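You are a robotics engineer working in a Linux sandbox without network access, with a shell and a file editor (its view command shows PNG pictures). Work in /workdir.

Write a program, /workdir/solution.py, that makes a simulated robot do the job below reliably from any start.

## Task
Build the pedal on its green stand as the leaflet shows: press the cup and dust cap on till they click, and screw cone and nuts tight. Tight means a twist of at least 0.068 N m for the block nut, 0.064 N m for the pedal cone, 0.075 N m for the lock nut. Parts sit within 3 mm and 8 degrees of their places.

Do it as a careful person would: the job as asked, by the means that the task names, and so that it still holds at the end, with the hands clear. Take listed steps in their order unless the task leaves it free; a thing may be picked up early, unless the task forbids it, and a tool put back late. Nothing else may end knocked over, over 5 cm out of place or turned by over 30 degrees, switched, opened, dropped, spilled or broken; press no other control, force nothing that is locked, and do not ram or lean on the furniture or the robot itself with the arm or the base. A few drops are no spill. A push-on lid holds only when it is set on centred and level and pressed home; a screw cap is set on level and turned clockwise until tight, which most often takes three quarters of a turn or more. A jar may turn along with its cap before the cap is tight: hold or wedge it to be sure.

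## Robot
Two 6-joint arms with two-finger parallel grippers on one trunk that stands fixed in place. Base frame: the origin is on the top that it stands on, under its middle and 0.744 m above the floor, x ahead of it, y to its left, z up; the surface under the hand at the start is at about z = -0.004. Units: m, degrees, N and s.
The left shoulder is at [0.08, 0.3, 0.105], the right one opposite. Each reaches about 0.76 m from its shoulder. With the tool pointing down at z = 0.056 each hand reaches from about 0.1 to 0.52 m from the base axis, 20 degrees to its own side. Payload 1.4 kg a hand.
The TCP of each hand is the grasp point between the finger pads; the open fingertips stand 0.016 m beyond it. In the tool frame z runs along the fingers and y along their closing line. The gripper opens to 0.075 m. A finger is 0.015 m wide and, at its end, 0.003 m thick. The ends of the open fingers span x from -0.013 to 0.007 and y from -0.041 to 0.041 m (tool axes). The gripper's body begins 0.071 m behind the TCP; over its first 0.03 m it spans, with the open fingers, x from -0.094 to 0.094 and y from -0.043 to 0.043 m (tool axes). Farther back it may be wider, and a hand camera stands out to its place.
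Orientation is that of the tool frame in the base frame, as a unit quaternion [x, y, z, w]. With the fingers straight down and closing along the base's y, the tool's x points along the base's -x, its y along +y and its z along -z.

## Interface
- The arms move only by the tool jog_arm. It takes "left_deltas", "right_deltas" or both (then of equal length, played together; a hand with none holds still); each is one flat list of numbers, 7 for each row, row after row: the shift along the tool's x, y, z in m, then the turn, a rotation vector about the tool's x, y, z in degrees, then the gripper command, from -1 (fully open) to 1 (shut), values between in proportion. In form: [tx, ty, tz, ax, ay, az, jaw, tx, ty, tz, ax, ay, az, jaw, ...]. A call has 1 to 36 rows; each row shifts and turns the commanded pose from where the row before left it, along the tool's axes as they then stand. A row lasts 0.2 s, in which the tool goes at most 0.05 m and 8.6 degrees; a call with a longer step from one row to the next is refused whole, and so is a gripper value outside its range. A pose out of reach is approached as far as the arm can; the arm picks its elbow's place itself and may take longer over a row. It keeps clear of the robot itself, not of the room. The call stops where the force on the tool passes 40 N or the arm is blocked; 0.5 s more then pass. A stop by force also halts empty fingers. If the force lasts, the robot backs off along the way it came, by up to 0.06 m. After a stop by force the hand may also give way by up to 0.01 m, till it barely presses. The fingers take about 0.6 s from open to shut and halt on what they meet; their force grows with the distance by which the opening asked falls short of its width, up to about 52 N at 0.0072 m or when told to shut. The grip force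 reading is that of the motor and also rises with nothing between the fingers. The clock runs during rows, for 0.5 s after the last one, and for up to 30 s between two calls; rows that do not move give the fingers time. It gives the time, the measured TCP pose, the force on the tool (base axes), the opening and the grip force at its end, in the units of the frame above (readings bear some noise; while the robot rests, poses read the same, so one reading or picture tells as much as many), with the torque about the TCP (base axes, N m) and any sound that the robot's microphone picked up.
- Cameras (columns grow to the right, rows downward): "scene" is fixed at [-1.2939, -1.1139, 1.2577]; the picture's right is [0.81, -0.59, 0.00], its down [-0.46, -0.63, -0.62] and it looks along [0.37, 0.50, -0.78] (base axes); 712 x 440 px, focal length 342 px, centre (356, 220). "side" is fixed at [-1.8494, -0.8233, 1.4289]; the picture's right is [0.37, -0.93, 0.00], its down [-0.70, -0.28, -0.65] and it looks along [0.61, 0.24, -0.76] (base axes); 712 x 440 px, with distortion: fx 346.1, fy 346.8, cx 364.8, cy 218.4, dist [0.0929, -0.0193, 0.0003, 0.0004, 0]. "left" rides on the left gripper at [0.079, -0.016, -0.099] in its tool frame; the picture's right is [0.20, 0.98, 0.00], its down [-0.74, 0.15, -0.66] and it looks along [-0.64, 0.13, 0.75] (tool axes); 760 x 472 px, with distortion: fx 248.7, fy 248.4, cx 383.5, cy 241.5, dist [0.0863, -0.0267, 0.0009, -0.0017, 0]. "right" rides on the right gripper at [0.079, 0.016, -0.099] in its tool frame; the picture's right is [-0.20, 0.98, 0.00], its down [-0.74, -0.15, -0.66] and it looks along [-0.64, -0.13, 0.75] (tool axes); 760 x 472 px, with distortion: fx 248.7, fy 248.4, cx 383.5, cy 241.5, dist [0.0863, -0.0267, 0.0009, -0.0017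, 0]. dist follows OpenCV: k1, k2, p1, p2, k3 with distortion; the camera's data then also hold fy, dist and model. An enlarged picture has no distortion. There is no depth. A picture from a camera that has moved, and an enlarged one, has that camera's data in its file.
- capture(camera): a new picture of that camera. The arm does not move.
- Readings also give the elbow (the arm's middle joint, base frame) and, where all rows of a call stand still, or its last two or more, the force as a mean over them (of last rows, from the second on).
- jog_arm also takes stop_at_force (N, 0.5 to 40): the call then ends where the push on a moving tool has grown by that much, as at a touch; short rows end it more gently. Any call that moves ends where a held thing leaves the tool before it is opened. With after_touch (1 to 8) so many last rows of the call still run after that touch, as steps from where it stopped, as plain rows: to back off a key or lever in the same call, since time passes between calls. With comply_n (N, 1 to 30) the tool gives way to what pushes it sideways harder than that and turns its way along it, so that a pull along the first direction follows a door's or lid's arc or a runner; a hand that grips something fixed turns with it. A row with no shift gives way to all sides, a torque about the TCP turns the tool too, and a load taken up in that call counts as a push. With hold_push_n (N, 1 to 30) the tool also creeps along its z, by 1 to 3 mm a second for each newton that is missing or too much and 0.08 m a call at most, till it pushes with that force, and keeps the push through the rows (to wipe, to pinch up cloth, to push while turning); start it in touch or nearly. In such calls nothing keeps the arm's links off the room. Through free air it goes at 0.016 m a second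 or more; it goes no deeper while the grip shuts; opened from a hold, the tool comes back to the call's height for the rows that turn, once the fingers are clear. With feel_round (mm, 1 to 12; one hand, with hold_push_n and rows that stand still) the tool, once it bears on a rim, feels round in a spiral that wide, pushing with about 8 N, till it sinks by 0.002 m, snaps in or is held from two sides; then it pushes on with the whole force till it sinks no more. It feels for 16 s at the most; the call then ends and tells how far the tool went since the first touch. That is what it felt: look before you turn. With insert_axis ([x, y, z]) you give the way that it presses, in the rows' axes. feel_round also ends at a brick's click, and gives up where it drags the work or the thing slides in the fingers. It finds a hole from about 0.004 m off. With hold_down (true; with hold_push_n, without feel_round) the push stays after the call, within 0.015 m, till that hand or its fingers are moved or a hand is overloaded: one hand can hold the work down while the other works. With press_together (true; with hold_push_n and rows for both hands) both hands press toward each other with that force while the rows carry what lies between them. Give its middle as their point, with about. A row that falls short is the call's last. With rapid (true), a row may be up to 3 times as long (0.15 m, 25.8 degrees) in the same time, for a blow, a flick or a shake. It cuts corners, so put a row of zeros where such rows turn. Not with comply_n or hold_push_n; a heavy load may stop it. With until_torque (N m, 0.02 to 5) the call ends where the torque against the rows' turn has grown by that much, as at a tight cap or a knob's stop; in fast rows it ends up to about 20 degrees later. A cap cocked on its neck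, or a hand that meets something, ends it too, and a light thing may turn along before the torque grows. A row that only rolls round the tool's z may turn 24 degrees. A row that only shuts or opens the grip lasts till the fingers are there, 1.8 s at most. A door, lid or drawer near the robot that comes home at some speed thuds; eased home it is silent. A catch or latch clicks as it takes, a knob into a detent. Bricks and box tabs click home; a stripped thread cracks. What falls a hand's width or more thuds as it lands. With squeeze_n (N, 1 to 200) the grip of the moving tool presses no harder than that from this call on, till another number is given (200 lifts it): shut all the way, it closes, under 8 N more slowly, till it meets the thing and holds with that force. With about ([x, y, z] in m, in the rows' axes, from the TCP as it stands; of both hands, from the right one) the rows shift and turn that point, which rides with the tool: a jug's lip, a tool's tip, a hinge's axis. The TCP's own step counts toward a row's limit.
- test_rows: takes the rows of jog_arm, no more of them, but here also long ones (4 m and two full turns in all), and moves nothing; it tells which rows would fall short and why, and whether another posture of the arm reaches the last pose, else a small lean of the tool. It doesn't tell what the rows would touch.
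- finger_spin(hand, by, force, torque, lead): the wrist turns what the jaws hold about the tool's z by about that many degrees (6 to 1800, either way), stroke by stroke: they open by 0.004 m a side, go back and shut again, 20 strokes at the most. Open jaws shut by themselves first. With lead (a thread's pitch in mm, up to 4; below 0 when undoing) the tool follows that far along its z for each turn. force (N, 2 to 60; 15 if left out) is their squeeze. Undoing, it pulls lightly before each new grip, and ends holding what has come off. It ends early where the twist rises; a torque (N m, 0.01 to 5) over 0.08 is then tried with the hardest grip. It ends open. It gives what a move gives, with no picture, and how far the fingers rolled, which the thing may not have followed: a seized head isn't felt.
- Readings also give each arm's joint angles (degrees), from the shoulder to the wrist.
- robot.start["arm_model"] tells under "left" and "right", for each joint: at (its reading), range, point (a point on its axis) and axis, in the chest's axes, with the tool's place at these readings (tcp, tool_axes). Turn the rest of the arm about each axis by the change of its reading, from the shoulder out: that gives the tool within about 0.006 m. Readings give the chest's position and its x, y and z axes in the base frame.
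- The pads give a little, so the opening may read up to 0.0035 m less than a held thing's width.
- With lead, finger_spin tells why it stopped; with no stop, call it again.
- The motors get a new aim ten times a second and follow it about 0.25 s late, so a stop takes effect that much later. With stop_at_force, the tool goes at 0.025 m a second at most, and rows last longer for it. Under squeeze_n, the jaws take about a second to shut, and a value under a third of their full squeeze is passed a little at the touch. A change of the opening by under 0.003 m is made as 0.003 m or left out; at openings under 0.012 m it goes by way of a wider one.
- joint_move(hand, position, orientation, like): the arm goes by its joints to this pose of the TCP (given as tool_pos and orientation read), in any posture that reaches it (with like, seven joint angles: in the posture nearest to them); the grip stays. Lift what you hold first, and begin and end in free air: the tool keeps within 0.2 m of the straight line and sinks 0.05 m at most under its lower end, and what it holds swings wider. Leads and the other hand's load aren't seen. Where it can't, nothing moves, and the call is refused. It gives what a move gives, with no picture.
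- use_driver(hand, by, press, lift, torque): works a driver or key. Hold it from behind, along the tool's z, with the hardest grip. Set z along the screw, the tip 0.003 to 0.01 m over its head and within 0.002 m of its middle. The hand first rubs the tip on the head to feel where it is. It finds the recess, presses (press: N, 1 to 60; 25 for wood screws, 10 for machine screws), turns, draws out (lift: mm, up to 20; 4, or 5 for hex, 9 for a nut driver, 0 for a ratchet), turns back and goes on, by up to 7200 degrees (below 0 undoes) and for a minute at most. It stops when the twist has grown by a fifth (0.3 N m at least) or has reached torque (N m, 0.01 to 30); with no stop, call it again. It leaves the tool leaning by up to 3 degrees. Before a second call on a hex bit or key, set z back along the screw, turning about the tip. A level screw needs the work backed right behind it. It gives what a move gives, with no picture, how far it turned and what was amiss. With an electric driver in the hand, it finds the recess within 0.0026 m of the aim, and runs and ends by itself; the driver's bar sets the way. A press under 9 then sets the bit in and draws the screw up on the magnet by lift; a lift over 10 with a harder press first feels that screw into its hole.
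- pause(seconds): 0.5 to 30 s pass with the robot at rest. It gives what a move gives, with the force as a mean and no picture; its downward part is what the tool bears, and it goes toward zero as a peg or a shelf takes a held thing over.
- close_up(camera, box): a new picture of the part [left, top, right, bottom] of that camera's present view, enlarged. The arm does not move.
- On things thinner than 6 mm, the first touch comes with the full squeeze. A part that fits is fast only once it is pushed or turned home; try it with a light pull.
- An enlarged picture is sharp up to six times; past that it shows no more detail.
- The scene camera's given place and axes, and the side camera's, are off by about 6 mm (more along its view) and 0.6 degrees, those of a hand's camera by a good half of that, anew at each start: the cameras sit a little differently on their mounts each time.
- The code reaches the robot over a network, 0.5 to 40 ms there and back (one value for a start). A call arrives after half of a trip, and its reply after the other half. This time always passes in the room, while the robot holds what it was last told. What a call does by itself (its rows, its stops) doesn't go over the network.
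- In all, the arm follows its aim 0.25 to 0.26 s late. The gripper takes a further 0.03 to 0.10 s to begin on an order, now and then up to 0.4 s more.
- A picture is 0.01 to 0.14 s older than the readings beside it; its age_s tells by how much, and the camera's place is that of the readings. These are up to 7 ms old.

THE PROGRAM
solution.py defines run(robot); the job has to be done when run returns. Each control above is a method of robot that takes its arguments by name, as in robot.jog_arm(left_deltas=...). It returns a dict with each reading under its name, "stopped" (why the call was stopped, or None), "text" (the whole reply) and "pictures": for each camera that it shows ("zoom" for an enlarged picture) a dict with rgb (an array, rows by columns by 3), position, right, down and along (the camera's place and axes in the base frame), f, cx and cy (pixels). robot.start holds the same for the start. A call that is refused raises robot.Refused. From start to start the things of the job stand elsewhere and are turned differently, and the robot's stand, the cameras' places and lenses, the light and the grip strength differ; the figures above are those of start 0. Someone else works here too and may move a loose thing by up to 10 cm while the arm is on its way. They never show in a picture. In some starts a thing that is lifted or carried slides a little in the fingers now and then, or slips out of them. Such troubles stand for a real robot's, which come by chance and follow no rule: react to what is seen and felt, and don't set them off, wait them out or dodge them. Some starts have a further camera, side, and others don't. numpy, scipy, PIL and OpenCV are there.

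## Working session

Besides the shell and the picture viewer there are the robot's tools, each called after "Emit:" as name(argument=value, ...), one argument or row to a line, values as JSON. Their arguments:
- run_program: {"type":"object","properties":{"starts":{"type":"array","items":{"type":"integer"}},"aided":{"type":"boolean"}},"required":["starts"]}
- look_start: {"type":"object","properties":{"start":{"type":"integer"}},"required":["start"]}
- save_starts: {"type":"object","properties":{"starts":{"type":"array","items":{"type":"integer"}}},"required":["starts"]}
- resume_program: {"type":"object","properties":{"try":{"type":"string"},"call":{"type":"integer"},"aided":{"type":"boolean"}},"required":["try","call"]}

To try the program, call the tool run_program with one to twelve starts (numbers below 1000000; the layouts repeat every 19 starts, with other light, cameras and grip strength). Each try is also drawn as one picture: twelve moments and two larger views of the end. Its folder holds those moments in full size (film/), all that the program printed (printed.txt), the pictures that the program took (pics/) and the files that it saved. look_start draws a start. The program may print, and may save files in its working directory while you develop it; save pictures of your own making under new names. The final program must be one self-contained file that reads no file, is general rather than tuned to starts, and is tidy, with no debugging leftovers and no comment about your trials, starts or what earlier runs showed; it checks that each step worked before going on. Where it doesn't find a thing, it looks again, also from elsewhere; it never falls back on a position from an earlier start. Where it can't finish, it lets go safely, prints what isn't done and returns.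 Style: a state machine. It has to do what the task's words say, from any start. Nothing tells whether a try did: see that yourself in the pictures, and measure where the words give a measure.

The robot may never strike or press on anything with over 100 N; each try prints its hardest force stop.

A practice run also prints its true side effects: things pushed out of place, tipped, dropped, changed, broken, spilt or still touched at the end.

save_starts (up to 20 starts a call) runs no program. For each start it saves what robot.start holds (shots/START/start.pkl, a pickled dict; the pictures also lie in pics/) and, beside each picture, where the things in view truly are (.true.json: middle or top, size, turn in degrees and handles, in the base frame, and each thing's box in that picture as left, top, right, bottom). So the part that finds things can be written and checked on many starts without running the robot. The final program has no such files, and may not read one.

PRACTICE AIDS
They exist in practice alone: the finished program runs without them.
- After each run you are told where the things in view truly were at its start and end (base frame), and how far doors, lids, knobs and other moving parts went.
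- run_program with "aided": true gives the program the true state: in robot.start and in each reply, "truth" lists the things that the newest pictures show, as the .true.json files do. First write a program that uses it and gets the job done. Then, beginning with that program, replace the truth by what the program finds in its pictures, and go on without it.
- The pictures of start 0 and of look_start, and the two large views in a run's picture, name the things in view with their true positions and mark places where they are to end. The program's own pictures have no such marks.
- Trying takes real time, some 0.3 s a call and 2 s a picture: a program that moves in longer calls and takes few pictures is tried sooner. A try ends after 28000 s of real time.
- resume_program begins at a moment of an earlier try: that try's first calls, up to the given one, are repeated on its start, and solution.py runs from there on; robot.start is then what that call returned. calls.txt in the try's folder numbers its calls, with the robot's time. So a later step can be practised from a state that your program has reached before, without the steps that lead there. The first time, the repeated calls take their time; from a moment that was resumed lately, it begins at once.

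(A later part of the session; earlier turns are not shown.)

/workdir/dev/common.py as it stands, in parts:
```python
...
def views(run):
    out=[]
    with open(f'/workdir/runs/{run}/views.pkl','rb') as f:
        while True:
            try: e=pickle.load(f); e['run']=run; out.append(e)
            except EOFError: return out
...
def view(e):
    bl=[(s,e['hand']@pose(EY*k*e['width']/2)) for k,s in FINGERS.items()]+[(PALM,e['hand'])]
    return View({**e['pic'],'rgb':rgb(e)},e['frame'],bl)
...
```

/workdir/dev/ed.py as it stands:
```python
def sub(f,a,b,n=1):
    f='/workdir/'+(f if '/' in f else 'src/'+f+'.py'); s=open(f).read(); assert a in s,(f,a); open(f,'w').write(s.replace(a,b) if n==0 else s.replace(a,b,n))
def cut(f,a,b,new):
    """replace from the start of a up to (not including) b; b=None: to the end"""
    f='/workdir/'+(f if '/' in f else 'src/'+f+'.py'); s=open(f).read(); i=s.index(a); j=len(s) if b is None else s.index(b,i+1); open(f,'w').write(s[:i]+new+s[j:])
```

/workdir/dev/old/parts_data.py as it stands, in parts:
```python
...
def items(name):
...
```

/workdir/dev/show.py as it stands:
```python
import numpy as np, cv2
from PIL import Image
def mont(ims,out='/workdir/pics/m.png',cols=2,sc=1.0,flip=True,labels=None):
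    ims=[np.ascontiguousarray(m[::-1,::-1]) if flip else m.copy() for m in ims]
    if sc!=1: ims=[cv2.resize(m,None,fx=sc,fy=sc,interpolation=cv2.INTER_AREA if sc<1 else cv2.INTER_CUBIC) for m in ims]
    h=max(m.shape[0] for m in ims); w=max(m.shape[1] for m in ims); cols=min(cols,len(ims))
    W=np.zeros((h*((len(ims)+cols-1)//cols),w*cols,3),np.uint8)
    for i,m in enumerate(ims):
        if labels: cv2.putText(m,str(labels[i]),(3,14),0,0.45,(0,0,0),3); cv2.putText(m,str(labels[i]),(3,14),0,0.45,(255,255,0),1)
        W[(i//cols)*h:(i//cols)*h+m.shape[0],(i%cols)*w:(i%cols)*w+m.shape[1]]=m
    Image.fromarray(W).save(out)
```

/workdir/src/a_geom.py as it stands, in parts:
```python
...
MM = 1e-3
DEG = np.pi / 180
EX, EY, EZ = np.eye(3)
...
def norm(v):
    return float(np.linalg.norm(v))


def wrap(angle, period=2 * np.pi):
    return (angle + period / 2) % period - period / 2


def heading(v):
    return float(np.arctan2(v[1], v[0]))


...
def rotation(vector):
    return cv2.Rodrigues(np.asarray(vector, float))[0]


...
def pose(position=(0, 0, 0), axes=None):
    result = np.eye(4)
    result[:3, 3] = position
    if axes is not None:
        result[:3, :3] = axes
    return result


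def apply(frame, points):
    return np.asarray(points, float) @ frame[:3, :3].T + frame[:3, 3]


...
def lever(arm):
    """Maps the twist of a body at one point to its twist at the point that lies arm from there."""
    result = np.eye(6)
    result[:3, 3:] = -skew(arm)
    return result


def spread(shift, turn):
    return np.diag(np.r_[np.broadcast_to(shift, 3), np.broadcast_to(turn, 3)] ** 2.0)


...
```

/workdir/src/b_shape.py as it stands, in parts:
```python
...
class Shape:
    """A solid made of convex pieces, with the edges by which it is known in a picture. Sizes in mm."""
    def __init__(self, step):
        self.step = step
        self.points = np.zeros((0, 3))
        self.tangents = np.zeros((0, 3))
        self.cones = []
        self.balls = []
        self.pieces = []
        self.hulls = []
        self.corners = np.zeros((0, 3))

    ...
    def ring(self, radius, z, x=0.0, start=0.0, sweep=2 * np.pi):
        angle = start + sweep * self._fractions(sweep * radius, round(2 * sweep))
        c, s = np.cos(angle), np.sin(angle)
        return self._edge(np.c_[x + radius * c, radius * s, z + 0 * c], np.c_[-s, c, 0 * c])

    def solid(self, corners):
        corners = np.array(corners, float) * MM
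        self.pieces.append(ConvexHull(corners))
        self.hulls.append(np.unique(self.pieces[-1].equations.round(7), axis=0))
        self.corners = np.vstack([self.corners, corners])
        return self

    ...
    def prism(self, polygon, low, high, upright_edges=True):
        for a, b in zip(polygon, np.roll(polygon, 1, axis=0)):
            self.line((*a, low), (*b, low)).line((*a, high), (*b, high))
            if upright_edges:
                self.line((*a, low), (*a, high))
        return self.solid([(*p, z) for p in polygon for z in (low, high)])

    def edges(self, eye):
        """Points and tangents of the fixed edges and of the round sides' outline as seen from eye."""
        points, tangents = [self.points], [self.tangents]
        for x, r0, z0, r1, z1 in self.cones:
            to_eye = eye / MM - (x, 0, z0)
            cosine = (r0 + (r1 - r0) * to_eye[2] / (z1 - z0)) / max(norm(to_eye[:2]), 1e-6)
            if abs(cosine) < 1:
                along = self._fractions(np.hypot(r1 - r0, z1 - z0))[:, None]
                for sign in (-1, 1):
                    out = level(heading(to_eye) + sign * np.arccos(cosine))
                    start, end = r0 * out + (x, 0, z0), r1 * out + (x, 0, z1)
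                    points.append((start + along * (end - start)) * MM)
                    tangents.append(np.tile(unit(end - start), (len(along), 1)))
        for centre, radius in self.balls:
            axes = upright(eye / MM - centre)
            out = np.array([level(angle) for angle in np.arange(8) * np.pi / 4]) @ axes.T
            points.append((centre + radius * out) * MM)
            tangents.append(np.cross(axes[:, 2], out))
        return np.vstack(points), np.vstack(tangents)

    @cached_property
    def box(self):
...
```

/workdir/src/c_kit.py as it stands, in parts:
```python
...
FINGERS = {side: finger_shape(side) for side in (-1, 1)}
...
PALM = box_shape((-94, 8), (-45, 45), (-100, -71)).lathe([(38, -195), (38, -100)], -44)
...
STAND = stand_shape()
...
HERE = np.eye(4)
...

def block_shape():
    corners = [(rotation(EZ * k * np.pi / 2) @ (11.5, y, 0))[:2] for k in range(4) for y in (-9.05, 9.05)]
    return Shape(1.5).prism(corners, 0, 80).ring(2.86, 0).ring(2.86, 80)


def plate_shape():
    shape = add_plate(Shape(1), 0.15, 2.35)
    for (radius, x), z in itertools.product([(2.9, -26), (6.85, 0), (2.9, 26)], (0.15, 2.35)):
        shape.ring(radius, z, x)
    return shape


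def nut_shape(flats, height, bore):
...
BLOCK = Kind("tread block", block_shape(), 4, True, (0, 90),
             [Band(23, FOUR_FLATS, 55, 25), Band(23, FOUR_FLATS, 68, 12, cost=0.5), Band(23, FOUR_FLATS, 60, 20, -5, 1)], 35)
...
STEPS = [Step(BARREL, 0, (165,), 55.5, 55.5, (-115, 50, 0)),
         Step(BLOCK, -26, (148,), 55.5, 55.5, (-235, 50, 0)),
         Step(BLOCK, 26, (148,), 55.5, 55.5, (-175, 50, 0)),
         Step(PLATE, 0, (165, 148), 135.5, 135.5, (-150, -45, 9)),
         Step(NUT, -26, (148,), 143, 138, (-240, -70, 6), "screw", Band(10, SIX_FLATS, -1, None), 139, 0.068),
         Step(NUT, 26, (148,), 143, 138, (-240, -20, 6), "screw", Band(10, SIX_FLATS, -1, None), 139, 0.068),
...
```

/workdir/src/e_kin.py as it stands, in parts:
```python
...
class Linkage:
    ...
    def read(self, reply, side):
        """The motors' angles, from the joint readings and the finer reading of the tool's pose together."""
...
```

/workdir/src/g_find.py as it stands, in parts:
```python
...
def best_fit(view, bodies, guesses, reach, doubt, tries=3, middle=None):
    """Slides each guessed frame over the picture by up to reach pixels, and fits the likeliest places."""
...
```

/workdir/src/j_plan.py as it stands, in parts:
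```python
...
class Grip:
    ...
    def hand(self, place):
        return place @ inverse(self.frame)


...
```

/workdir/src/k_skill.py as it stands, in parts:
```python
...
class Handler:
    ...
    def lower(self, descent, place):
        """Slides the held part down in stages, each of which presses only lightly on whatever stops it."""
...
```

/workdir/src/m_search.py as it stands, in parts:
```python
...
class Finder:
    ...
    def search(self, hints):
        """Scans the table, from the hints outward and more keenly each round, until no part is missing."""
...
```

```bash
cd /workdir/dev; cat > /tmp/e.py <<'E'
from ed import *
sub('b_shape','''        self.balls = []
''','''        self.balls = []
        self.ribs = []  # upright rows of points that count as edges only where they are the outermost
''')
sub('b_shape','''        return np.vstack(points), np.vstack(tangents)

    @cached''','''        ribs = sorted(self.ribs, key=lambda rib: wrap(heading(eye / MM - rib[0]) - heading(eye)))
        for rib in ribs[:1] + ribs[-1:]:
            points.append(rib * MM)
            tangents.append(np.tile(EZ, (len(rib), 1)))
        return np.vstack(points), np.vstack(tangents)

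    @cached''')
cut('c_kit','def block_shape','def plate_shape','''def block_shape():
    quarters = [rotation(EZ * k * np.pi / 2) for k in range(4)]
    shape = Shape(1).prism([(turn @ (11.13, y, 0))[:2] for turn in quarters for y in (-8.4, 8.4)], 0, 80, upright_edges=False)
    for turn in quarters[:2]:
        shape.solid([turn @ corner for corner in itertools.product((-11.9, 11.9), (-6.85, 6.85), (5, 75))])
    treads = (np.linspace(8, 72, 8)[:, None] + np.linspace(-2, 2, 5)).ravel()
    shape.ribs = [turn @ (x, y * side, 0) + np.outer(treads, EZ)
                  for turn in quarters for x, y in ((11.13, 8.4), (11.9, 6.85)) for side in (-1, 1)]
    return shape.ring(2.9, 0).ring(2.9, 80)


''')
E
PYTHONPATH=. python3 /tmp/e.py; cat > b23.py <<'E'
from common import *
import re
def blockviews(run):
    L=open(f'/workdir/runs/{run}/log.txt').read().split('\n'); st='';out={}
    for l in L:
        m=re.search(r'== (\w+) (.*)',l)
        if m: st=m[1] if 'tread' in m[2] else ''
        m=re.match(r' +part +(\d+) (\w+) ([\d.]+)/',l)
        if m and st in('PICK','PUT_ON','CHECK','REGRIP'): out[int(m[1])]=(st,float(m[3]))
    return out
def truths(e,S):
    y=S['yaw']*DEG; R=rotation(-EZ*y); o=np.array([*S['centre'][:2],S['foot_top_z'][0]])
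    return [(R@(np.array(t['centre'])-o),t.get('tilt',0),t['yaw']-S['yaw']) for t in e['truth'] if 'tread' in t['name']]
def cases(run):
    B=blockviews(run); S=None
    for e in views(run):
        S=next((t for t in e['truth'] or [] if t['name']=='pedal stand'),S)
        if e['n'] not in B: continue
        st,old=B[e['n']]; P=[(F,h) for nm,F,h in e['parts'] if 'tread' in nm and F is not None]
        held=[F for F,h in P if h]
        if held: F=held[0]; last=F
        elif st=='CHECK': F=min((F for F,h in P),key=lambda F:norm(F[:2,3]-last[:2,3]))
        else: F=min((F for F,h in P),key=lambda F:norm(apply(F,(0,0,.04))-e['hand'][:3,3]))
        v=view(e); v.blockers=[(STAND,HERE)]+[b for hand,w,mount,pts in e['arms'] for b in [(s,hand@pose(EY*k*w/2)) for k,s in FINGERS.items()]+[(PALM,hand)]]
        K={s.kind.name:s.kind for s in STEPS}; v.blockers+=[(K[nm].shape,G) for nm,G,h in e['parts'] if G is not None and G is not F]
        yield e,v,F,st,old,truths(e,S)
if __name__=='__main__':
  for run in sys.argv[1:]:
    run='019_start'+run; out='';ims=[]
    for e,v,F,st,old,T in cases(run):
        C=lever(-F[:3,:3]@BLOCK.shape.middle); doubt=C@spread(4*MM,3*DEG)@C.T
        f=best_fit(v,[(BLOCK.shape,HERE)],[F],min(150,12*MM*v.focal[0]/norm(F[:3,3]-v.eye)),lambda _:doubt)
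        d=min([norm(p-apply(F,(0,0,.04))) for p,_,_ in T],default=.999)/MM
        out+=' %d%s%s:%02d>%02d%s'%(e['n'],e['side'][0],st[:2].lower() if st!='PUT_ON' else '',old*100,f.score*100,'(%d)'%d if d>5 else '')
    print(run,out)
E
(python3 b23.py 0 1 2 4 5 6 > /tmp/a.txt & python3 b23.py 7 10 11 14 15 16 > /tmp/b.txt; wait); cat /tmp/a.txt /tmp/b.txt
```

```text
019_start0  78lpi:57>79(8) 79lpi:61>86 80lpi:63>88 81lpi:64>88 82lpi:63>88 83lpi:57>65 84l:62>65 85l:52>91 86r:52>90 87l:50>89 90r:59>87 91l:48>90 94r:62>87 95l:46>90 97r:64>90 98l:46>90 101r:62>88 102l:46>90 105r:62>87 106l:50>93 109r:61>95 110l:60>64 113r:76>76 114lch:65>85 117rch:68>89 118lpi:00>00(13) 119lpi:00>00(13) 125lpi:00>00(5) 126lpi:00>00(5) 131lpi:57>78 132lpi:52>71 133lpi:54>73 134lpi:59>72 135lpi:50>74 136lpi:56>74 137lpi:56>65 138l:60>69(5) 139l:56>88 140r:48>86 141l:61>86 142r:49>90 145l:57>88 146r:48>90 147l:57>84 148r:48>87 149l:59>64 150r:47>85 151l:56>63 152r:48>92 153l:54>89 154r:51>63 155l:60>86 156r:56>69 157lch:72>83 158rch:31>74 160lch:76>91 161rch:31>75 162lch:34>90(5) 163rch:57>74(5)
019_start1  78rpi:92>98 79rpi:69>86(6) 80rpi:55>89 81rpi:55>89 82rpi:52>83 83rpi:62>62 84r:63>53 85l:64>90 86r:61>81 87l:70>93 88r:63>88 89l:69>93(8) 90r:61>83(8) 91l:67>91(9) 92r:62>76(9) 93l:67>91(9) 94r:62>82(9) 95l:67>91(9) 96r:62>84(9) 97l:67>92(9) 98r:62>67(9) 99l:66>93(7) 100r:66>86(7) 101l:65>93(11) 102r:60>73(11) 103l:66>93(8) 104r:65>84(8) 105l:65>93(12) 106r:65>73(12) 107l:65>92(9) 108r:63>79(9) 109l:65>93(7) 110r:71>84(7) 112lch:30>25(85) 114rch:33>27(85) 115lch:26>21(82) 116rch:53>24(82) 117rpi:00>00(97) 118rpi:00>00(97) 119lpi:64>92(7) 120lpi:49>83 121lpi:54>84 122lpi:53>84 123lpi:55>84 124lpi:55>84 125lpi:51>61 126l:63>64(5) 127l:49>87(7) 128r:61>93(7) 129l:50>88 130r:56>97 131l:41>87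 132r:57>92 133l:41>88 134r:51>92 135l:47>92 136r:56>91 137l:50>93 138r:57>88 139l:57>56 140r:50>66 141lch:64>89 142rch:57>54 143rpi:33>66 144rpi:66>67 145rpi:64>66(5) 146rpi:66>69(7) 147rpi:68>64(8) 148rpi:70>70(8) 149rpi:72>73(8) 150rpi:70>71(8) 151r:70>75 152l:56>82 153r:56>92 154l:56>86 156r:59>86 157l:56>84 158r:59>86 159l:56>82 160r:59>85 161l:56>83 162r:59>87 163l:51>83 164r:59>82 165l:54>86 166r:59>83 167l:53>84 168r:59>92 169l:52>86 170r:66>82 171lch:53>84 172rch:44>82
019_start2  82rpi:64>89 83rpi:60>84 84rpi:53>79 85rpi:54>77 86rpi:54>80 87rpi:56>82 88rpi:67>77 89r:68>65 90l:67>89 92r:64>83 93l:69>96 94r:64>75 95l:70>96 96r:65>72 97l:70>96 98r:67>69 99l:70>95 100r:65>70 101l:72>95 102r:65>72 103l:72>95 104r:65>74 105l:73>96 106r:63>72 107l:71>96 110r:66>71 111l:70>96 112r:65>71 113l:70>95 114r:67>71 115l:72>97 116r:67>69 117l:70>96 118r:66>73 119l:67>89 120r:65>71 121l:70>95 122r:67>70 123l:67>96 124r:68>70 125l:66>89 126r:68>70 127l:69>94 128r:66>74 129l:67>79 130r:69>71 131lch:68>87 132rch:63>68 133lpi:66>91(8) 134lpi:56>89(5) 135lpi:65>90 136lpi:57>91 137lpi:55>91 138lpi:64>64 139l:62>64 140l:48>93(5) 141r:61>94(5) 142l:47>90 143r:66>90 144l:46>91 145r:65>93 146l:45>87 147r:61>90 148l:45>86 149r:61>90 150l:45>88 151r:61>90 152l:51>92 153r:61>88 154l:59>62 155r:56>56 156lch:68>90 157rch:52>84
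019_start4  78lpi:67>75 81lpi:59>82 82lpi:56>88 83lpi:61>88 84lpi:60>89 85lpi:56>88 86lpi:53>59 87l:64>66 88l:65>89 89r:65>86 90l:64>85 91r:65>90 92l:64>87 93r:63>86 94l:62>83 95r:66>86 96l:63>84 97r:62>86 99l:63>87 100r:56>87 101l:63>89 102r:65>85 103l:61>65 104r:74>70 105lch:72>86 106rch:38>73 107lpi:40>66 108lpi:52>73 109lpi:53>79 110lpi:54>85 111lpi:53>84 112lpi:53>87 113lpi:55>86 114l:55>88 115l:51>95 116r:72>88 117l:49>89(7) 118r:72>95(7) 119l:50>92(9) 120r:73>96(9) 121l:50>92(9) 122r:72>96(9) 123l:47>83(10) 124r:70>89(10) 125l:46>84(9) 126r:70>89(9) 127l:43>83(6) 128r:68>91(6) 129l:45>83(8) 130r:69>89(8) 131l:49>95(8) 132r:70>93(8) 133l:48>94(9) 134r:72>92(9) 135l:47>94(9) 136r:70>94(9) 137l:48>94(6) 138r:69>93(6) 139l:52>94(8) 140r:70>92(8) 141l:56>94(9) 142r:71>94(9) 143l:57>95(7) 144r:70>93(7) 145lch:30>26(97) 146rch:33>17(97) 148lch:35>28(99) 149rch:33>16(99) 150lch:28>22(102) 151rch:31>17(102) 152lch:36>21(104) 153rch:28>16(104) 154lch:33>22(106) 155rch:31>16(106) 156lch:32>22(109) 157rch:30>17(109) 158lch:33>23(111) 159rch:35>15(111) 160lch:34>24(113) 161rch:34>19(113) 162lch:32>25(116) 163rch:33>27(116) 164lch:28>32(118) 165rch:31>20(118) 166lch:28>30(121) 167rch:33>21(121) 168lch:27>30(123) 169rch:33>21(123) 170lch:25>30(126) 171rch:28>20(126) 172lch:21>24(128) 173rch:27>20(128) 174lch:23>22(131) 175rch:25>17(131) 176lch:21>22(134) 177rch:26>14(134) 178lch:25>23(136) 179rch:23>14(136) 180lch:25>25(139) 181rch:26>39(139) 182lch:25>28(142) 183rch:28>40(142) 184lch:23>30(144) 185rch:28>38(144) 186lch:23>30(147) 187rch:28>37(147) 188lch:24>28(150) 189rch:28>41(150) 190lch:23>29(152) 191rch:16>38(152) 192lch:23>28(155) 193rch:21>39(155) 194lch:21>20(158) 195rch:21>39(158) 196lch:21>23(160) 197rch:21>30(160) 198lch:17>23(163) 199rch:15>34(163) 200lch:15>14(166)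 201rch:19>32(166) 202lch:19>14(169) 203rch:16>34(169) 204lch:14>12(171) 205rch:19>31(171) 206lch:14>12(174) 207rch:18>30(174) 208lch:30>30(97) 209lch:31>29(99) 210lch:32>27(102) 211lch:31>32(104) 212lch:30>35(106) 213lch:34>36(109) 214lch:31>36(111) 215lch:36>36(113) 216lpi:22>20(113) 217lpi:44>22(113) 218lpi:46>52(108) 219lpi:49>52(104) 220lpi:49>58(104) 221lpi:51>53(104) 222lpi:50>49(104) 224lch:35>22(97) 225lch:32>18(99) 226lch:41>26(102) 227lpi:10>00(97) 228lpi:10>00(97) 252lpi:77>90 253lpi:69>85(7) 254lpi:56>79(5) 255lpi:56>77 256lpi:56>74 257lpi:56>77 258lpi:56>54 259l:53>64(6) 261l:37>70(6) 262r:41>86(6) 263l:68>75 264r:35>89 265l:67>75 266r:41>89 267l:67>69 268r:41>83 269l:65>69 270r:45>88 271l:67>72 272r:45>81 273l:66>69 274r:45>88 275l:66>69 276r:46>88 277l:66>68 278r:46>88 279l:57>74 280r:44>88 281l:59>58 282r:45>88 283l:60>58 284r:44>89 285l:61>59 286r:44>88 287l:65>66 288r:41>87 289l:66>69 290r:42>88 291l:63>65(5) 292r:46>87(5) 293l:68>74(6) 294r:45>84(6) 295l:70>76(7) 296r:46>85(7) 297l:67>72(8) 298r:45>85(8) 299l:67>68(7) 300r:44>84(7) 301l:67>69(8) 302r:40>86(8) 303l:64>66(8) 304r:42>86(8) 305l:65>66(8) 306r:41>86(8) 307l:64>67(8) 308r:40>84(8) 309l:64>65(7) 310r:44>86(7) 311l:64>67(8) 312r:44>85(8) 313l:64>71(6) 314r:44>81(6) 315l:65>70(8) 316r:40>83(8) 317l:67>69(8) 318r:42>83(8) 319l:68>69(9) 320r:42>84(9) 321l:66>65(10) 322r:43>49(10) 323l:68>67(10) 324r:43>79(10) 325l:66>67(10) 326r:41>80(10) 327l:64>64(9) 328r:37>59(9) 329l:65>64(10) 330r:38>74(10) 331l:66>65(13) 332r:35>76(13) 333l:63>63(12) 334r:42>72(12) 335l:61>61(11) 336r:46>75(11) 337l:63>65(9) 338r:42>82(9) 339l:64>65(9) 340r:41>82(9) 342l:67>68(6) 343l:70>76(6) 344r:35>52(6) 345l:67>71 346r:36>87 347l:68>82 348r:43>87 349l:68>78 350r:46>87 351l:67>71(5) 352r:50>86(5) 353l:62>83(7) 354r:47>89(7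) 355l:68>69(6) 356r:51>85(6) 357l:67>86(7) 358r:51>90(7) 359l:65>71(7) 360r:51>84(7) 361l:65>78(7) 362r:51>84(7) 363l:65>81(8) 364r:52>89(8) 365l:64>71(6) 366r:51>85(6) 367l:62>83(8) 368r:51>89(8) 369l:72>84(7) 370r:51>89(7) 371l:65>75(7) 372r:51>89(7) 373l:61>71(7) 374r:52>88(7) 375l:59>72(6) 376r:53>88(6) 377l:60>73(7) 378r:52>89(7) 379l:59>72(7) 380r:53>89(7) 381l:59>72(8) 382r:52>89(8) 383l:61>73(7) 384r:52>86(7) 385rch:27>35(92) 386rch:28>34(95) 387rch:27>34(97) 388rch:27>34(100) 389rch:25>34(102) 390rch:28>30(104) 391rch:28>30(107) 392lch:79>70(109) 393rch:17>26(109) 394rpi:21>22(110) 395rpi:28>24(110) 399rch:51>47(100) 400rch:45>47(102) 401rch:54>49(104) 402rpi:18>18(105) 403rpi:26>19(105) 433lch:47>14(92)
019_start5  89lpi:60>79(9) 90lpi:43>51(6) 91lpi:45>69 92lpi:52>71 93lpi:51>70 94lpi:53>70 95lpi:52>64 96l:61>69 97l:48>90 98r:42>92 99l:42>90 100r:35>93 101l:41>86 102r:47>86 103l:42>85 104r:48>89 105l:43>85 106r:51>89 107l:41>85 108r:49>88 109l:41>85 110r:51>88 111l:41>87 112r:49>87 113l:50>86 114r:50>90 115l:54>64 116lch:74>83 117rch:53>84 118lpi:31>42 119lpi:41>37 120lpi:44>43 121lpi:44>42 122lpi:45>43 123lpi:45>45 124lpi:45>42 125rpi:56>79 126rpi:43>86 127rpi:42>88(5) 128rpi:42>86(5) 129rpi:42>86(5) 130rpi:43>88(5) 131rpi:45>63 132r:49>60 133l:15>92 134r:36>87 135l:15>88(7) 136r:53>85(7) 137l:19>37(6) 138r:54>87(7) 139l:18>91(7) 140r:50>79(7) 141l:17>92(7) 142r:50>77(7) 143l:19>90(7) 144r:51>81(7) 145l:17>93(6) 146r:51>81(6) 147l:17>51(8) 148r:51>79(8) 149l:19>90(7) 150r:51>61(7) 151l:17>36(7) 152r:51>79(7) 153l:18>89(7) 154r:50>75(7) 155l:18>88(6) 156r:52>80(6) 157l:19>91(7) 158r:54>88(7) 159l:16>90(7) 160r:53>83(7) 161l:15>93(7) 162r:51>82(7) 163l:16>89(7) 164r:53>84(7) 165l:17>89(8) 166r:54>84(8) 167l:17>91(7) 168r:54>84(7) 169l:17>90(7) 170r:53>83(7) 171l:16>90(7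) 172r:56>84(7) 173l:19>93(7) 174r:53>83(7) 175l:19>92(8) 176r:54>83(8) 177l:19>87(7) 178r:54>66(7) 179l:24>85(9) 180r:50>74(8) 181l:22>84(8) 182r:55>67(8) 183l:20>84(8) 184r:55>75(8) 185l:21>84(9) 186r:51>63(9) 187l:21>81(8) 188r:53>72(8) 189l:21>66(8) 190r:52>75(8) 191lch:56>85 192rch:34>86 196rpi:56>00 197rpi:56>54(10) 198rpi:54>71(9) 199rpi:56>71(9) 200rpi:56>70(8) 201rpi:55>69(9) 203rpi:54>00 204rpi:62>57(10) 205rpi:60>76(9) 206rpi:61>75(9) 207rpi:60>74(9) 208rpi:60>75(9) 211rpi:54>00 212rpi:69>66(9) 213rpi:69>69(9) 214rpi:68>67(9) 215rpi:69>67(9) 216rpi:66>65(9) 217rpi:48>00 218rpi:71>66(9) 219rpi:67>61(9) 220rpi:66>64(9) 221rpi:65>65(9) 222rpi:65>63(9) 224rpi:56>00 225rpi:70>60(8) 226rpi:65>60(8) 227rpi:64>62(8) 228rpi:66>62(8) 229rpi:64>61(8)
019_start6  183lpi:47>62(7) 184lpi:63>86(5) 185lpi:55>88 186lpi:55>88 187lpi:56>67 188lre:55>63 189rre:72>59 190rre:68>69 191rre:64>65 192rre:64>69 193rre:65>75 194r:55>69 195l:78>89 196r:53>87 197l:79>96 198r:47>80 199l:80>90 200r:47>87 201l:77>96 202r:44>83 203l:77>94 204r:45>84 205l:77>97 206r:44>85 207l:80>97 208r:47>86 209l:79>90 210r:46>82 211l:85>92 213r:48>76 214l:86>91 215r:47>75 216l:85>90 217r:47>79 218l:85>91 219r:47>78 220l:88>97(5) 221r:45>81(5) 222l:90>96 223r:48>86 224l:90>96 225r:44>79 226l:90>96(5) 227r:44>76(5) 228l:91>97 229r:45>79 230l:91>95 231r:46>81 232l:89>96 233r:45>80 234l:88>92 235r:48>87 236l:82>91 238r:44>75 239l:82>91(5) 240r:44>76(5) 241l:78>93(6) 242r:54>74(6) 243l:81>92(5) 244r:57>76(5) 245l:85>96(6) 246r:56>77(6) 247l:86>93 248r:56>79 249l:90>96(5) 250r:55>77(5) 251l:88>97 252r:55>80 253l:89>98(5) 254r:56>78(5) 255l:88>94 256r:55>79 257l:88>93 258r:56>84 259l:84>93 260r:52>75 261l:84>92(5) 262r:50>74(5) 263l:84>93 264r:50>75 265l:84>93 266r:51>75 267l:86>93(5) 268r:55>80(5) 269r:54>64 270l:67>94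 271r:66>93 272l:62>95 273r:62>87 274l:63>96 275r:62>89 276l:60>87 277r:63>89 278l:60>89 279r:62>88 280l:59>92 281r:55>86 282l:63>87 283r:45>79 284l:59>89 285r:49>77 286l:59>89 287r:50>80 288l:60>83 289r:69>82 290lch:67>89 291rch:81>85 292lpi:46>65 293lpi:41>42 294lpi:42>54 295lpi:44>53 296lpi:43>51 297lpi:43>53 298lpi:45>55 299l:52>55 300l:56>51 301r:27>42 302l:44>65 303r:22>45 304l:60>66 305r:20>35 306l:53>69 307r:21>33 308l:61>65 309r:19>34 310l:61>65 311r:20>63 312l:56>62 313r:21>32 314l:57>67 315r:21>31 316l:56>70 317r:24>54 318l:55>63(5) 319r:15>33(5) 320l:69>67(5) 321r:25>59(5) 322l:68>68(7) 323r:25>62(7) 324l:67>66(8) 325r:22>25(8) 326l:69>65(8) 327r:23>63(8) 328l:67>66(8) 329r:22>66(8) 330l:69>55(8) 331r:23>68(8) 332l:69>63(8) 333r:17>63(8) 334l:69>73(6) 335r:23>53(6) 336l:69>69(7) 337r:23>63(7) 338l:71>70(6) 339r:25>55(6) 340l:72>65(7) 341r:22>55(7) 342l:71>65(8) 343r:39>61(8) 344l:74>66(6) 345r:37>62(6) 346l:73>64(8) 347r:39>56(8) 348l:73>63(10) 349r:43>62(10) 350l:71>60(12) 351r:44>52(12) 352l:69>59(12) 353r:42>57(12) 354l:70>59(12) 355r:40>59(12) 356l:68>60(13) 357r:47>61(13) 358l:68>56(14) 359r:43>59(14) 360l:72>53(12) 361r:40>61(12) 362l:70>51(12) 363r:39>56(12) 364l:71>62(12) 365r:40>57(12) 366l:72>54(11) 367r:34>53(11) 368l:69>58(12) 369r:38>49(12) 370l:66>61(13) 371r:37>54(13) 372l:69>60(12) 373r:37>49(12) 374l:67>58(12) 375r:36>47(12) 376l:67>59(12) 377r:36>59(12) 378l:55>52(10) 379l:67>63(11) 380r:36>48(11) 381l:66>69(8) 383r:28>37(8) 384l:68>65(9) 385r:28>44(9) 386l:66>61(10) 387r:27>46(10) 388l:67>64(9) 389r:25>48(9) 390l:67>66(9) 391r:40>52(9) 392l:69>64(7) 393r:42>47(7) 394l:69>54(6) 395r:39>48(6) 396l:00>00(8) 397lch:55>43 398rch:36>40
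019_start7  85lpi:56>82 88lpi:50>79 89lpi:48>77 90lpi:47>76 91lpi:47>77 92lpi:47>75 93lpi:55>67 94l:61>66 95l:48>88 96r:44>94 97l:46>82 98r:47>95 99l:44>78 100r:47>98 101l:41>85 102r:46>97 103l:41>86 104r:46>97 105l:49>89 106r:40>97 107l:53>82 108r:34>98 109l:59>64 110r:57>92 111l:56>61 112r:64>85 113lch:57>75 114rch:62>90 115rpi:19>25 116rpi:17>24 117lpi:51>84(9) 118lpi:44>82 119lpi:49>83 120lpi:48>82 121lpi:51>71 122l:56>75 123l:44>88 124r:42>87 125l:41>70 126r:56>93 127l:40>70 128r:57>94 129l:42>65 130r:59>93 131l:40>69 132r:56>90 133l:41>65 134r:60>87 135l:43>66 136r:57>87 137l:46>71 138r:61>87 139l:49>64 140r:56>84 141l:47>53 142r:55>76 143l:37>55 144r:57>76 145l:49>63 146r:55>75 147l:51>63 148r:57>81 149l:47>49 150r:56>80 151lch:55>53 152rch:61>63 153lch:54>48 154rch:59>64
019_start10  73lpi:64>85(8) 74lpi:49>85 75lpi:54>83 76lpi:54>63 77l:64>62 79l:52>91 80r:59>79 81l:51>91 82r:55>89 83l:48>89 84r:55>88 85l:47>88 86r:55>88 87l:52>94 88r:56>87 89l:60>75 90r:69>89 91lch:53>84 92rch:56>83 93lpi:54>85(12) 94lpi:50>84(9) 95lpi:51>83(6) 96lpi:52>82(5) 97lpi:52>82(5) 98lpi:52>80(5) 99lpi:52>63(6) 100l:60>63 101l:49>85 102r:39>78 103l:44>65 104r:41>88 105l:43>82 106r:41>86 107l:48>91 108r:41>89 109l:45>90 110r:41>90 111l:45>91 112r:37>89 113l:46>91 114r:42>89 115l:49>88 116r:40>91 117l:54>76 118r:38>82 119lch:56>84 120rch:41>77
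019_start11  104rpi:42>39(5) 105rpi:56>89 106rpi:52>89 107rpi:53>90 108rpi:53>90 109rpi:53>90 110rpi:56>70 111rre:59>60(8) 114lre:50>57(9) 115lre:53>52(9) 116lre:49>54(8) 118lre:50>75(9) 119lre:50>60(9) 120lre:50>60(9) 123lre:55>69(9) 124l:59>70 125l:64>86 126r:16>95 129l:59>87 130r:17>87 131l:56>83 132r:15>90 135l:55>87 136r:17>85 137l:56>83 138r:16>85 140l:56>86 141r:14>84 142l:59>90 143r:13>92 144l:60>87(5) 145r:16>91(5) 147l:59>86(7) 148r:12>89(7) 151l:59>87(6) 152r:13>90(6) 153l:60>89(7) 154r:15>49(7) 155l:59>88(6) 156r:14>90(6) 157l:59>89(6) 158r:16>17(6) 159lch:41>27(189) 160rch:33>14(189) 161lpi:61>86(12) 162lpi:59>85(7) 165lpi:57>76(7) 166lpi:57>77(6) 168lpi:56>66(5) 169l:66>83 170l:67>94 171r:71>88 174l:67>89(12) 175r:74>94(12) 176l:67>87(10) 177r:78>93(11) 178l:68>90(11) 179r:72>90(11) 180l:74>93(11) 181r:71>90(11) 182l:72>93(11) 183r:72>89(12) 184l:68>89(12) 185r:66>70(12) 186l:67>83(14) 187r:68>61(14) 188l:67>91(12) 189r:66>70(12) 190l:66>82(13) 191r:67>70(13) 192l:66>83(13) 193r:68>74(13) 196l:69>91(11) 197r:68>71(11) 198lch:40>19(153) 199rch:18>26(153) 200rpi:44>40(155) 201rpi:47>44(154) 202rpi:48>43(154) 203rpi:44>41(154) 204rpi:46>40(154) 205rpi:44>39(154) 206rch:36>33(151) 207rch:39>32(153) 208rpi:27>26(153) 209rpi:30>25(153) 212rch:51>28(151)
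019_start14  250lpi:57>82(10) 251lpi:55>83 252lpi:57>86 253lpi:57>87 254lpi:56>87 255lpi:56>67(5) 256l:64>68 257l:60>89(6) 258r:40>94(6) 259l:43>92 260r:19>93 261l:72>92(14) 262r:22>79(14) 263l:70>90(15) 264r:17>83(15) 265l:71>92(15) 266r:17>27(15) 267l:71>91(16) 268r:16>22(16) 269l:72>93(16) 270r:11>90(16) 271l:72>93(15) 272r:11>26(15) 273l:71>93(16) 274r:10>90(16) 275l:70>93(16) 276r:10>90(16) 277l:70>94(16) 278r:11>24(16) 279l:69>95(15) 280r:12>25(15) 281l:71>93(16) 282r:12>21(16) 283l:70>91(16) 284r:17>20(16) 285l:70>93(16) 286r:20>20(16) 287l:70>93(16) 288r:06>15(16) 289l:70>93(15) 290r:22>21(15) 291l:71>93(16) 292r:08>19(16) 293lch:16>34(127) 294rch:32>13(127) 295lch:20>48(129) 296rch:32>13(129) 297lch:30>29(131) 298rch:31>13(131) 299lch:30>28(133) 300rch:32>67(133) 301lch:22>28(135) 302rch:32>28(135) 303lch:23>29(137) 304rch:39>72(137) 305rpi:10>21(137) 306rpi:24>25(137)
019_start15  76rpi:85>38 77rpi:60>90(6) 78rpi:51>87 79rpi:49>88 80rpi:51>88 81rpi:49>88 82rpi:56>54 83r:55>71 84l:63>89 85r:54>89 86l:66>90 87r:54>85 88l:68>91(6) 89r:56>84(6) 90l:71>85(7) 91r:54>80(7) 92l:72>89(10) 93r:52>77(10) 94l:72>88(10) 95r:54>81(10) 96l:70>88(10) 97r:54>80(10) 98l:72>88(11) 99r:54>81(11) 100l:72>88(11) 101r:53>81(11) 102l:65>80(12) 103r:50>66(12) 104l:71>88(12) 105r:53>75(12) 106l:72>87(12) 107r:55>69(12) 108l:72>87(12) 109r:56>73(12) 110l:72>86(10) 111r:65>74(10) 112l:72>82(12) 113r:54>56(12) 114l:72>87(11) 115r:57>71(11) 116l:71>85(10) 117r:64>70(10) 118lch:30>29(90) 119rch:00>00(90) 120lch:28>25(93) 121rch:41>54(93) 122lch:27>23(95) 123rch:34>07(95) 124lch:27>22(97) 125rch:16>10(97) 126lch:28>21(100) 127rch:09>09(100) 128lch:30>22(102) 129rch:19>12(102) 130lch:33>24(105) 131rch:18>11(105) 132lch:32>24(108) 133rch:19>15(108) 134lch:31>20(110) 135rch:16>12(110) 136lch:30>22(113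) 137rch:21>18(113) 138lch:32>21(115) 139rch:22>21(115) 140lch:31>21(118) 141rch:21>23(118) 142lch:35>27(121) 143rch:19>19(121) 144lch:35>25(123) 145rch:13>19(123) 146lch:31>29(126) 147rch:13>20(126) 148lch:31>27(129) 149rch:15>16(129) 150lch:31>26(131) 151rch:16>16(131) 152lch:31>25(134) 153rch:17>14(134) 154lch:32>28(137) 155rch:17>14(137) 156lch:28>26(140) 157rch:11>14(140) 158lch:28>25(142) 159rch:12>15(142) 160lch:27>25(145) 161rch:10>13(145) 162lch:23>23(148) 163rch:09>16(148) 164lch:20>42(151) 165rch:09>13(151) 166lch:20>42(153) 167rch:09>11(153) 168lch:21>43(156) 169rch:11>16(156) 170lch:17>44(159) 171rch:10>16(159) 172lch:22>44(162) 173rch:11>20(162) 174lch:18>43(165) 175rch:12>18(165) 176lch:16>40(168) 177rch:13>25(168) 178lch:23>16(90) 179lch:22>22(93) 180lch:25>16(95) 181lch:22>20(97) 182lch:28>17(100) 183lch:22>29(102) 184lch:22>14(105) 185lch:23>17(108) 186lch:23>34(110) 187lch:23>08(113) 188lch:22>35(115) 189lch:19>34(118) 190lch:18>15(121) 191lch:22>15(123) 192lch:19>17(126) 193lch:16>16(129) 194lch:17>13(131) 195lch:17>16(134) 196lch:16>14(137) 197lch:14>16(140) 198lch:13>17(142) 199lch:13>12(145) 200lch:12>12(148) 201lch:12>11(151) 202lch:11>29(153) 203lch:10>18(156) 204lch:09>19(159) 205lch:09>17(162) 206lch:10>18(165) 207lch:08>18(168) 208lch:20>24(90) 209lch:22>22(93) 210lch:24>23(95) 211lch:25>21(97) 212lch:22>21(100) 213lch:23>21(102) 214lch:24>21(105) 215lch:25>20(108) 216lch:25>19(110) 217lch:25>22(113) 218lch:25>23(115) 219lch:24>22(118) 220lch:23>13(121) 221lch:24>14(123) 222lch:23>13(126) 223lch:21>16(129) 224lch:22>17(131) 225lch:21>15(134) 226lch:21>15(137) 227lch:21>16(140) 228lch:20>15(142) 229lch:21>14(145) 230lch:21>15(148) 231lch:22>14(151) 232lch:22>15(153) 233lch:22>17(156) 234lch:22>16(159) 235lch:22>20(162) 236lch:21>20(165) 237lch:20>20(168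) 238lch:28>15(90) 239lch:30>32(93) 240lch:19>19(95) 241lch:28>21(97) 242lch:23>18(100) 243lch:27>19(102) 244lch:24>25(105) 245lch:27>50(108) 246lch:28>32(110) 247lch:23>49(113) 248lch:22>19(115) 249lch:26>21(118) 250lch:23>23(121) 251lch:21>18(123) 252lch:19>19(126) 253lch:20>19(129) 254lch:19>17(131) 255lch:17>12(134) 256lch:17>12(137) 257lch:18>14(140) 258lch:18>15(142) 259lch:18>17(145) 260lch:16>17(148) 261lch:17>15(151) 262lch:17>21(153) 263lch:19>20(156) 264lch:19>21(159) 265lch:19>17(162) 266lch:18>26(165) 267lch:16>28(168) 268lpi:52>36(14) 269lpi:55>85(6) 270lpi:57>83 271lpi:60>83 272lpi:59>83 273lpi:53>62(5) 274l:56>68 275l:44>86 276r:63>92 277l:43>81 278r:62>75 279l:43>82 280r:60>81 281l:44>91 282r:57>83 283l:43>91 284r:59>84 285l:46>88 286r:61>84 287l:46>89 288r:60>82 289l:47>83 290r:59>82 291l:55>59 292r:50>76 293lch:61>86 294rch:60>80
019_start16  89rpi:69>77(7) 90rpi:46>85(6) 91rpi:47>83(7) 92rpi:52>84(5) 93rpi:52>86(5) 94rpi:50>85(5) 95rpi:62>65(6) 96r:53>76 97l:35>87 98r:40>84 99l:42>85 100r:37>81 101l:44>83 102r:36>68 103l:44>86(7) 104r:36>71(7) 105l:45>82(6) 106r:37>63(6) 107l:44>79(9) 108r:37>67(9) 109l:46>85(7) 110r:38>65(7) 111l:44>79(8) 112r:39>68(8) 113l:46>81(6) 114r:40>62(6) 115l:44>80(8) 116r:37>66(8) 117l:44>85(8) 118r:41>67(8) 119l:45>80(7) 121r:38>63(7) 122l:40>86(10) 123r:38>63(10) 124l:56>86(8) 125r:37>65(8) 126l:57>88(9) 127r:38>61(9) 128l:56>87(13) 129r:40>62(13) 130l:62>87(12) 131r:40>52(12) 132l:61>87(12) 133r:40>65(12) 134lch:32>24(89) 135rch:45>30(89) 136rpi:22>18(89) 137rpi:11>11(89) 138lpi:75>82(7) 139lpi:63>85(7) 140lpi:64>82(5) 141lpi:62>85(5) 142lpi:63>84(5) 143lpi:64>85(5) 144lpi:67>75(5) 145l:59>72(7) 146l:57>90(7) 147r:41>87(7) 148l:56>83(8) 149r:30>89(8) 150l:56>90(9) 151r:28>84(9) 152l:56>88(10) 153r:28>87(10) 154l:56>88(9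) 155r:27>87(9) 156l:56>88(9) 157r:27>87(9) 158l:56>89(9) 159r:28>87(9) 160l:56>83(10) 161r:27>87(10) 162l:54>84(10) 163r:32>88(10) 164l:55>83(10) 165r:32>86(10) 166l:56>84(10) 167r:28>88(10) 168l:56>84(10) 169r:28>89(10) 170l:55>84(10) 171r:28>88(10) 172l:56>84(10) 173r:28>89(10) 174l:54>84(10) 175r:27>87(10) 176l:55>84(10) 177r:28>87(10) 178l:54>82(9) 179r:30>88(9) 180l:56>83(10) 181r:28>89(10) 182l:55>84(10) 183r:31>88(10) 184l:56>84(9) 185r:30>89(9) 186l:55>85(9) 187r:33>88(9) 188l:56>88(9) 189r:35>88(9) 190l:56>86(9) 191r:28>90(9) 192l:56>85(9) 193r:28>88(9) 194l:56>84(9) 195r:33>86(9) 196l:56>83(8) 197r:34>87(8) 198l:56>82(9) 199r:34>85(9) 200l:56>83(8) 201r:33>85(8) 202l:55>82(9) 203r:34>84(9) 204l:56>82(9) 205r:34>85(9) 206l:56>87(8) 207r:33>86(8) 208l:55>84(8) 209r:30>88(8) 210l:55>82(9) 211r:28>87(9) 212l:55>85(9) 213r:30>88(9) 214l:56>82(7) 215r:31>87(7) 216l:60>81(8) 217r:27>85(8) 219l:60>73(9) 220l:64>92(9) 221r:28>35(9) 222l:63>90(8) 223r:24>78(8) 224l:63>85(8) 225r:28>89(8) 226l:63>85(8) 227r:30>89(8) 228l:64>90(9) 229r:31>88(9) 230l:61>92(9) 231r:33>89(9) 232l:62>91(9) 233r:34>88(9) 234l:61>91(10) 235r:28>89(10) 236l:61>91(10) 237r:30>88(10) 238l:63>89(10) 239r:33>88(10) 240l:64>88(9) 241r:27>89(9) 242l:60>90(10) 243r:31>89(10) 244l:62>90(9) 245r:30>89(9) 246l:60>91(10) 247r:33>90(10) 248l:62>91(11) 249r:34>89(11) 250l:63>91(11) 251r:36>88(11) 252l:63>91(8) 253r:28>88(8) 254l:64>91(8) 255r:31>87(8) 256l:63>88(7) 257r:32>86(7) 258l:61>83(6) 259r:35>86(6) 260l:60>84(6) 261r:33>86(6) 262l:63>85(6) 263r:34>86(6) 264l:62>92(7) 265r:37>88(7) 266l:62>92(9) 267r:31>88(9) 268l:64>92(9) 269r:31>90(9) 270l:62>92(9) 271r:31>90(9) 272l:60>90(8) 273r:33>88(8) 274l:62>89(8) 275r:30>84(8) 276l:64>73(11) 277l:68>92(11) 278r:30>63(11) 279l:66>91(11) 280r:28>86(10) 281l:63>85(11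) 282r:24>64(11) 283l:64>86(11) 284r:27>64(11) 285l:67>86(11) 286r:30>88(11) 287l:66>87(10) 288r:28>88(10) 289l:64>90(11) 290r:34>89(11) 291l:67>91(12) 292r:31>88(12) 293l:66>88(12) 294r:41>88(12) 295l:66>89(8) 296r:34>86(8) 297l:63>89(8) 298r:33>88(8) 299l:60>88(8) 300r:28>88(8) 301l:61>88(8) 302r:30>89(8) 303l:62>87(8) 304r:37>89(8) 305lch:38>30(113) 306rch:19>24(113) 307lpi:37>32(116) 308lpi:42>32(117) 309lpi:27>39(116) 310lpi:26>36(116) 311lpi:23>39(116) 312lpi:20>39(116) 313lch:35>30(113) 314lch:36>30(116)
```

```bash
cd /workdir/dev; cat > stat.py <<'E'
"""score statistics per kind/state/role"""
import sys,re,glob,numpy as np,collections
S=collections.defaultdict(list)
for d in sorted(glob.glob('/workdir/runs/'+sys.argv[1])):
    st=kind=hold=''
    for l in open(d+'/log.txt'):
        m=re.search(r'== (\w+) (.*)',l)
        if m: st,kind=m[1],m[2]
        m=re.match(r' +grasp (\w+)',l)
        if m: hold=m[1]
        m=re.match(r' +(part|pedal) +(\d+) (\w+) ([\d.]+)/(\d+)',l)
        if m and re.search(sys.argv[2],kind+' '+st+' '+m[1]): S[(m[1],kind,st,'own' if m[3]==hold or st=='PICK' else 'other')].append((float(m[4]),int(m[5])))
for k,v in sorted(S.items()):
    v=np.array(v); print('%-5s %-11s %-6s %-5s n%3d'%(*k,len(v)),'score',(np.percentile(v[:,0],[0,10,50,90])*100).astype(int),'count',np.percentile(v[:,1],[0,10,50]).astype(int))
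E
mv stat.py scores.py; python3 scores.py '019*' '^(?!tread).*(PUT_ON|CHECK|FIX) part|PUT_ON pedal'
```

```text
part  ball cage   CHECK  own   n  4 score [47 51 64 69] count [ 96 103 131]
part  ball cage   PUT_ON other n 33 score [27 33 40 53] count [48 55 65]
part  ball cage   PUT_ON own   n 37 score [43 47 50 51] count [115 130 148]
part  barrel      CHECK  other n 12 score [49 61 72 83] count [ 72  81 154]
part  barrel      CHECK  own   n 12 score [65 66 70 77] count [126 134 162]
part  barrel      PUT_ON other n 82 score [32 53 76 83] count [53 61 80]
part  barrel      PUT_ON own   n 99 score [59 68 88 92] count [61 64 65]
part  block nut   CHECK  other n 10 score [64 65 72 79] count [ 84  91 200]
part  block nut   CHECK  own   n 10 score [76 76 79 82] count [200 200 201]
part  block nut   FIX    own   n 45 score [68 70 77 84] count [137 168 201]
part  block nut   PUT_ON other n 77 score [51 55 68 76] count [19 28 48]
part  block nut   PUT_ON own   n 87 score [79 81 84 87] count [104 109 116]
part  cup         CHECK  other n  5 score [50 50 59 65] count [255 257 284]
part  cup         CHECK  own   n  5 score [53 53 56 62] count [295 307 326]
part  cup         FIX    other n 15 score [51 55 62 64] count [319 321 324]
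part  cup         FIX    own   n 10 score [49 49 53 58] count [326 326 327]
part  cup         PUT_ON other n 58 score [45 49 54 59] count [152 176 244]
part  cup         PUT_ON own   n 63 score [24 51 56 62] count [253 300 359]
part  dust cap    CHECK  other n  1 score [61 61 61 61] count [183 183 183]
part  dust cap    CHECK  own   n  1 score [44 44 44 44] count [204 204 204]
part  dust cap    FIX    other n  5 score [70 71 73 75] count [185 185 196]
part  dust cap    PUT_ON other n 10 score [ 0 53 73 76] count [  1 109 131]
part  dust cap    PUT_ON own   n 22 score [60 63 73 75] count [146 159 160]
part  end plate   CHECK  other n  5 score [77 78 80 81] count [250 256 271]
part  end plate   CHECK  own   n  5 score [80 82 85 87] count [217 217 224]
part  end plate   PUT_ON other n 64 score [61 66 69 75] count [159 193 221]
part  end plate   PUT_ON own   n 69 score [64 67 76 81] count [116 140 237]
part  washer      PUT_ON other n 30 score [22 32 42 52] count [33 42 66]
part  washer      PUT_ON own   n 33 score [54 59 65 71] count [ 93 117 151]
pedal ball cage   PUT_ON other n 33 score [41 42 50 57] count [378 422 443]
pedal ball cage   PUT_ON own   n 33 score [24 37 56 61] count [519 529 562]
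pedal barrel      PUT_ON other n 82 score [11 55 71 84] count [138 162 371]
pedal barrel      PUT_ON own   n 87 score [65 69 79 85] count [254 280 316]
pedal block nut   PUT_ON other n 77 score [42 49 61 68] count [118 213 317]
pedal block nut   PUT_ON own   n 77 score [54 59 67 71] count [301 315 347]
pedal cup         PUT_ON other n 58 score [50 52 69 80] count [ 59 146 260]
pedal cup         PUT_ON own   n 58 score [56 67 72 75] count [185 196 280]
pedal dust cap    PUT_ON other n 10 score [55 55 56 60] count [372 381 526]
pedal dust cap    PUT_ON own   n 20 score [48 50 53 57] count [192 245 461]
pedal end plate   PUT_ON other n 64 score [47 55 61 66] count [ 44  58 162]
pedal end plate   PUT_ON own   n 64 score [44 56 63 70] count [54 58 85]
pedal tread block PUT_ON other n490 score [41 56 68 77] count [ 47  96 254]
pedal tread block PUT_ON own   n492 score [ 7 18 57 73] count [ 13  57 120]
pedal washer      PUT_ON other n 30 score [37 44 49 54] count [373 409 439]
pedal washer      PUT_ON own   n 30 score [20 29 54 59] count [378 529 545]
```

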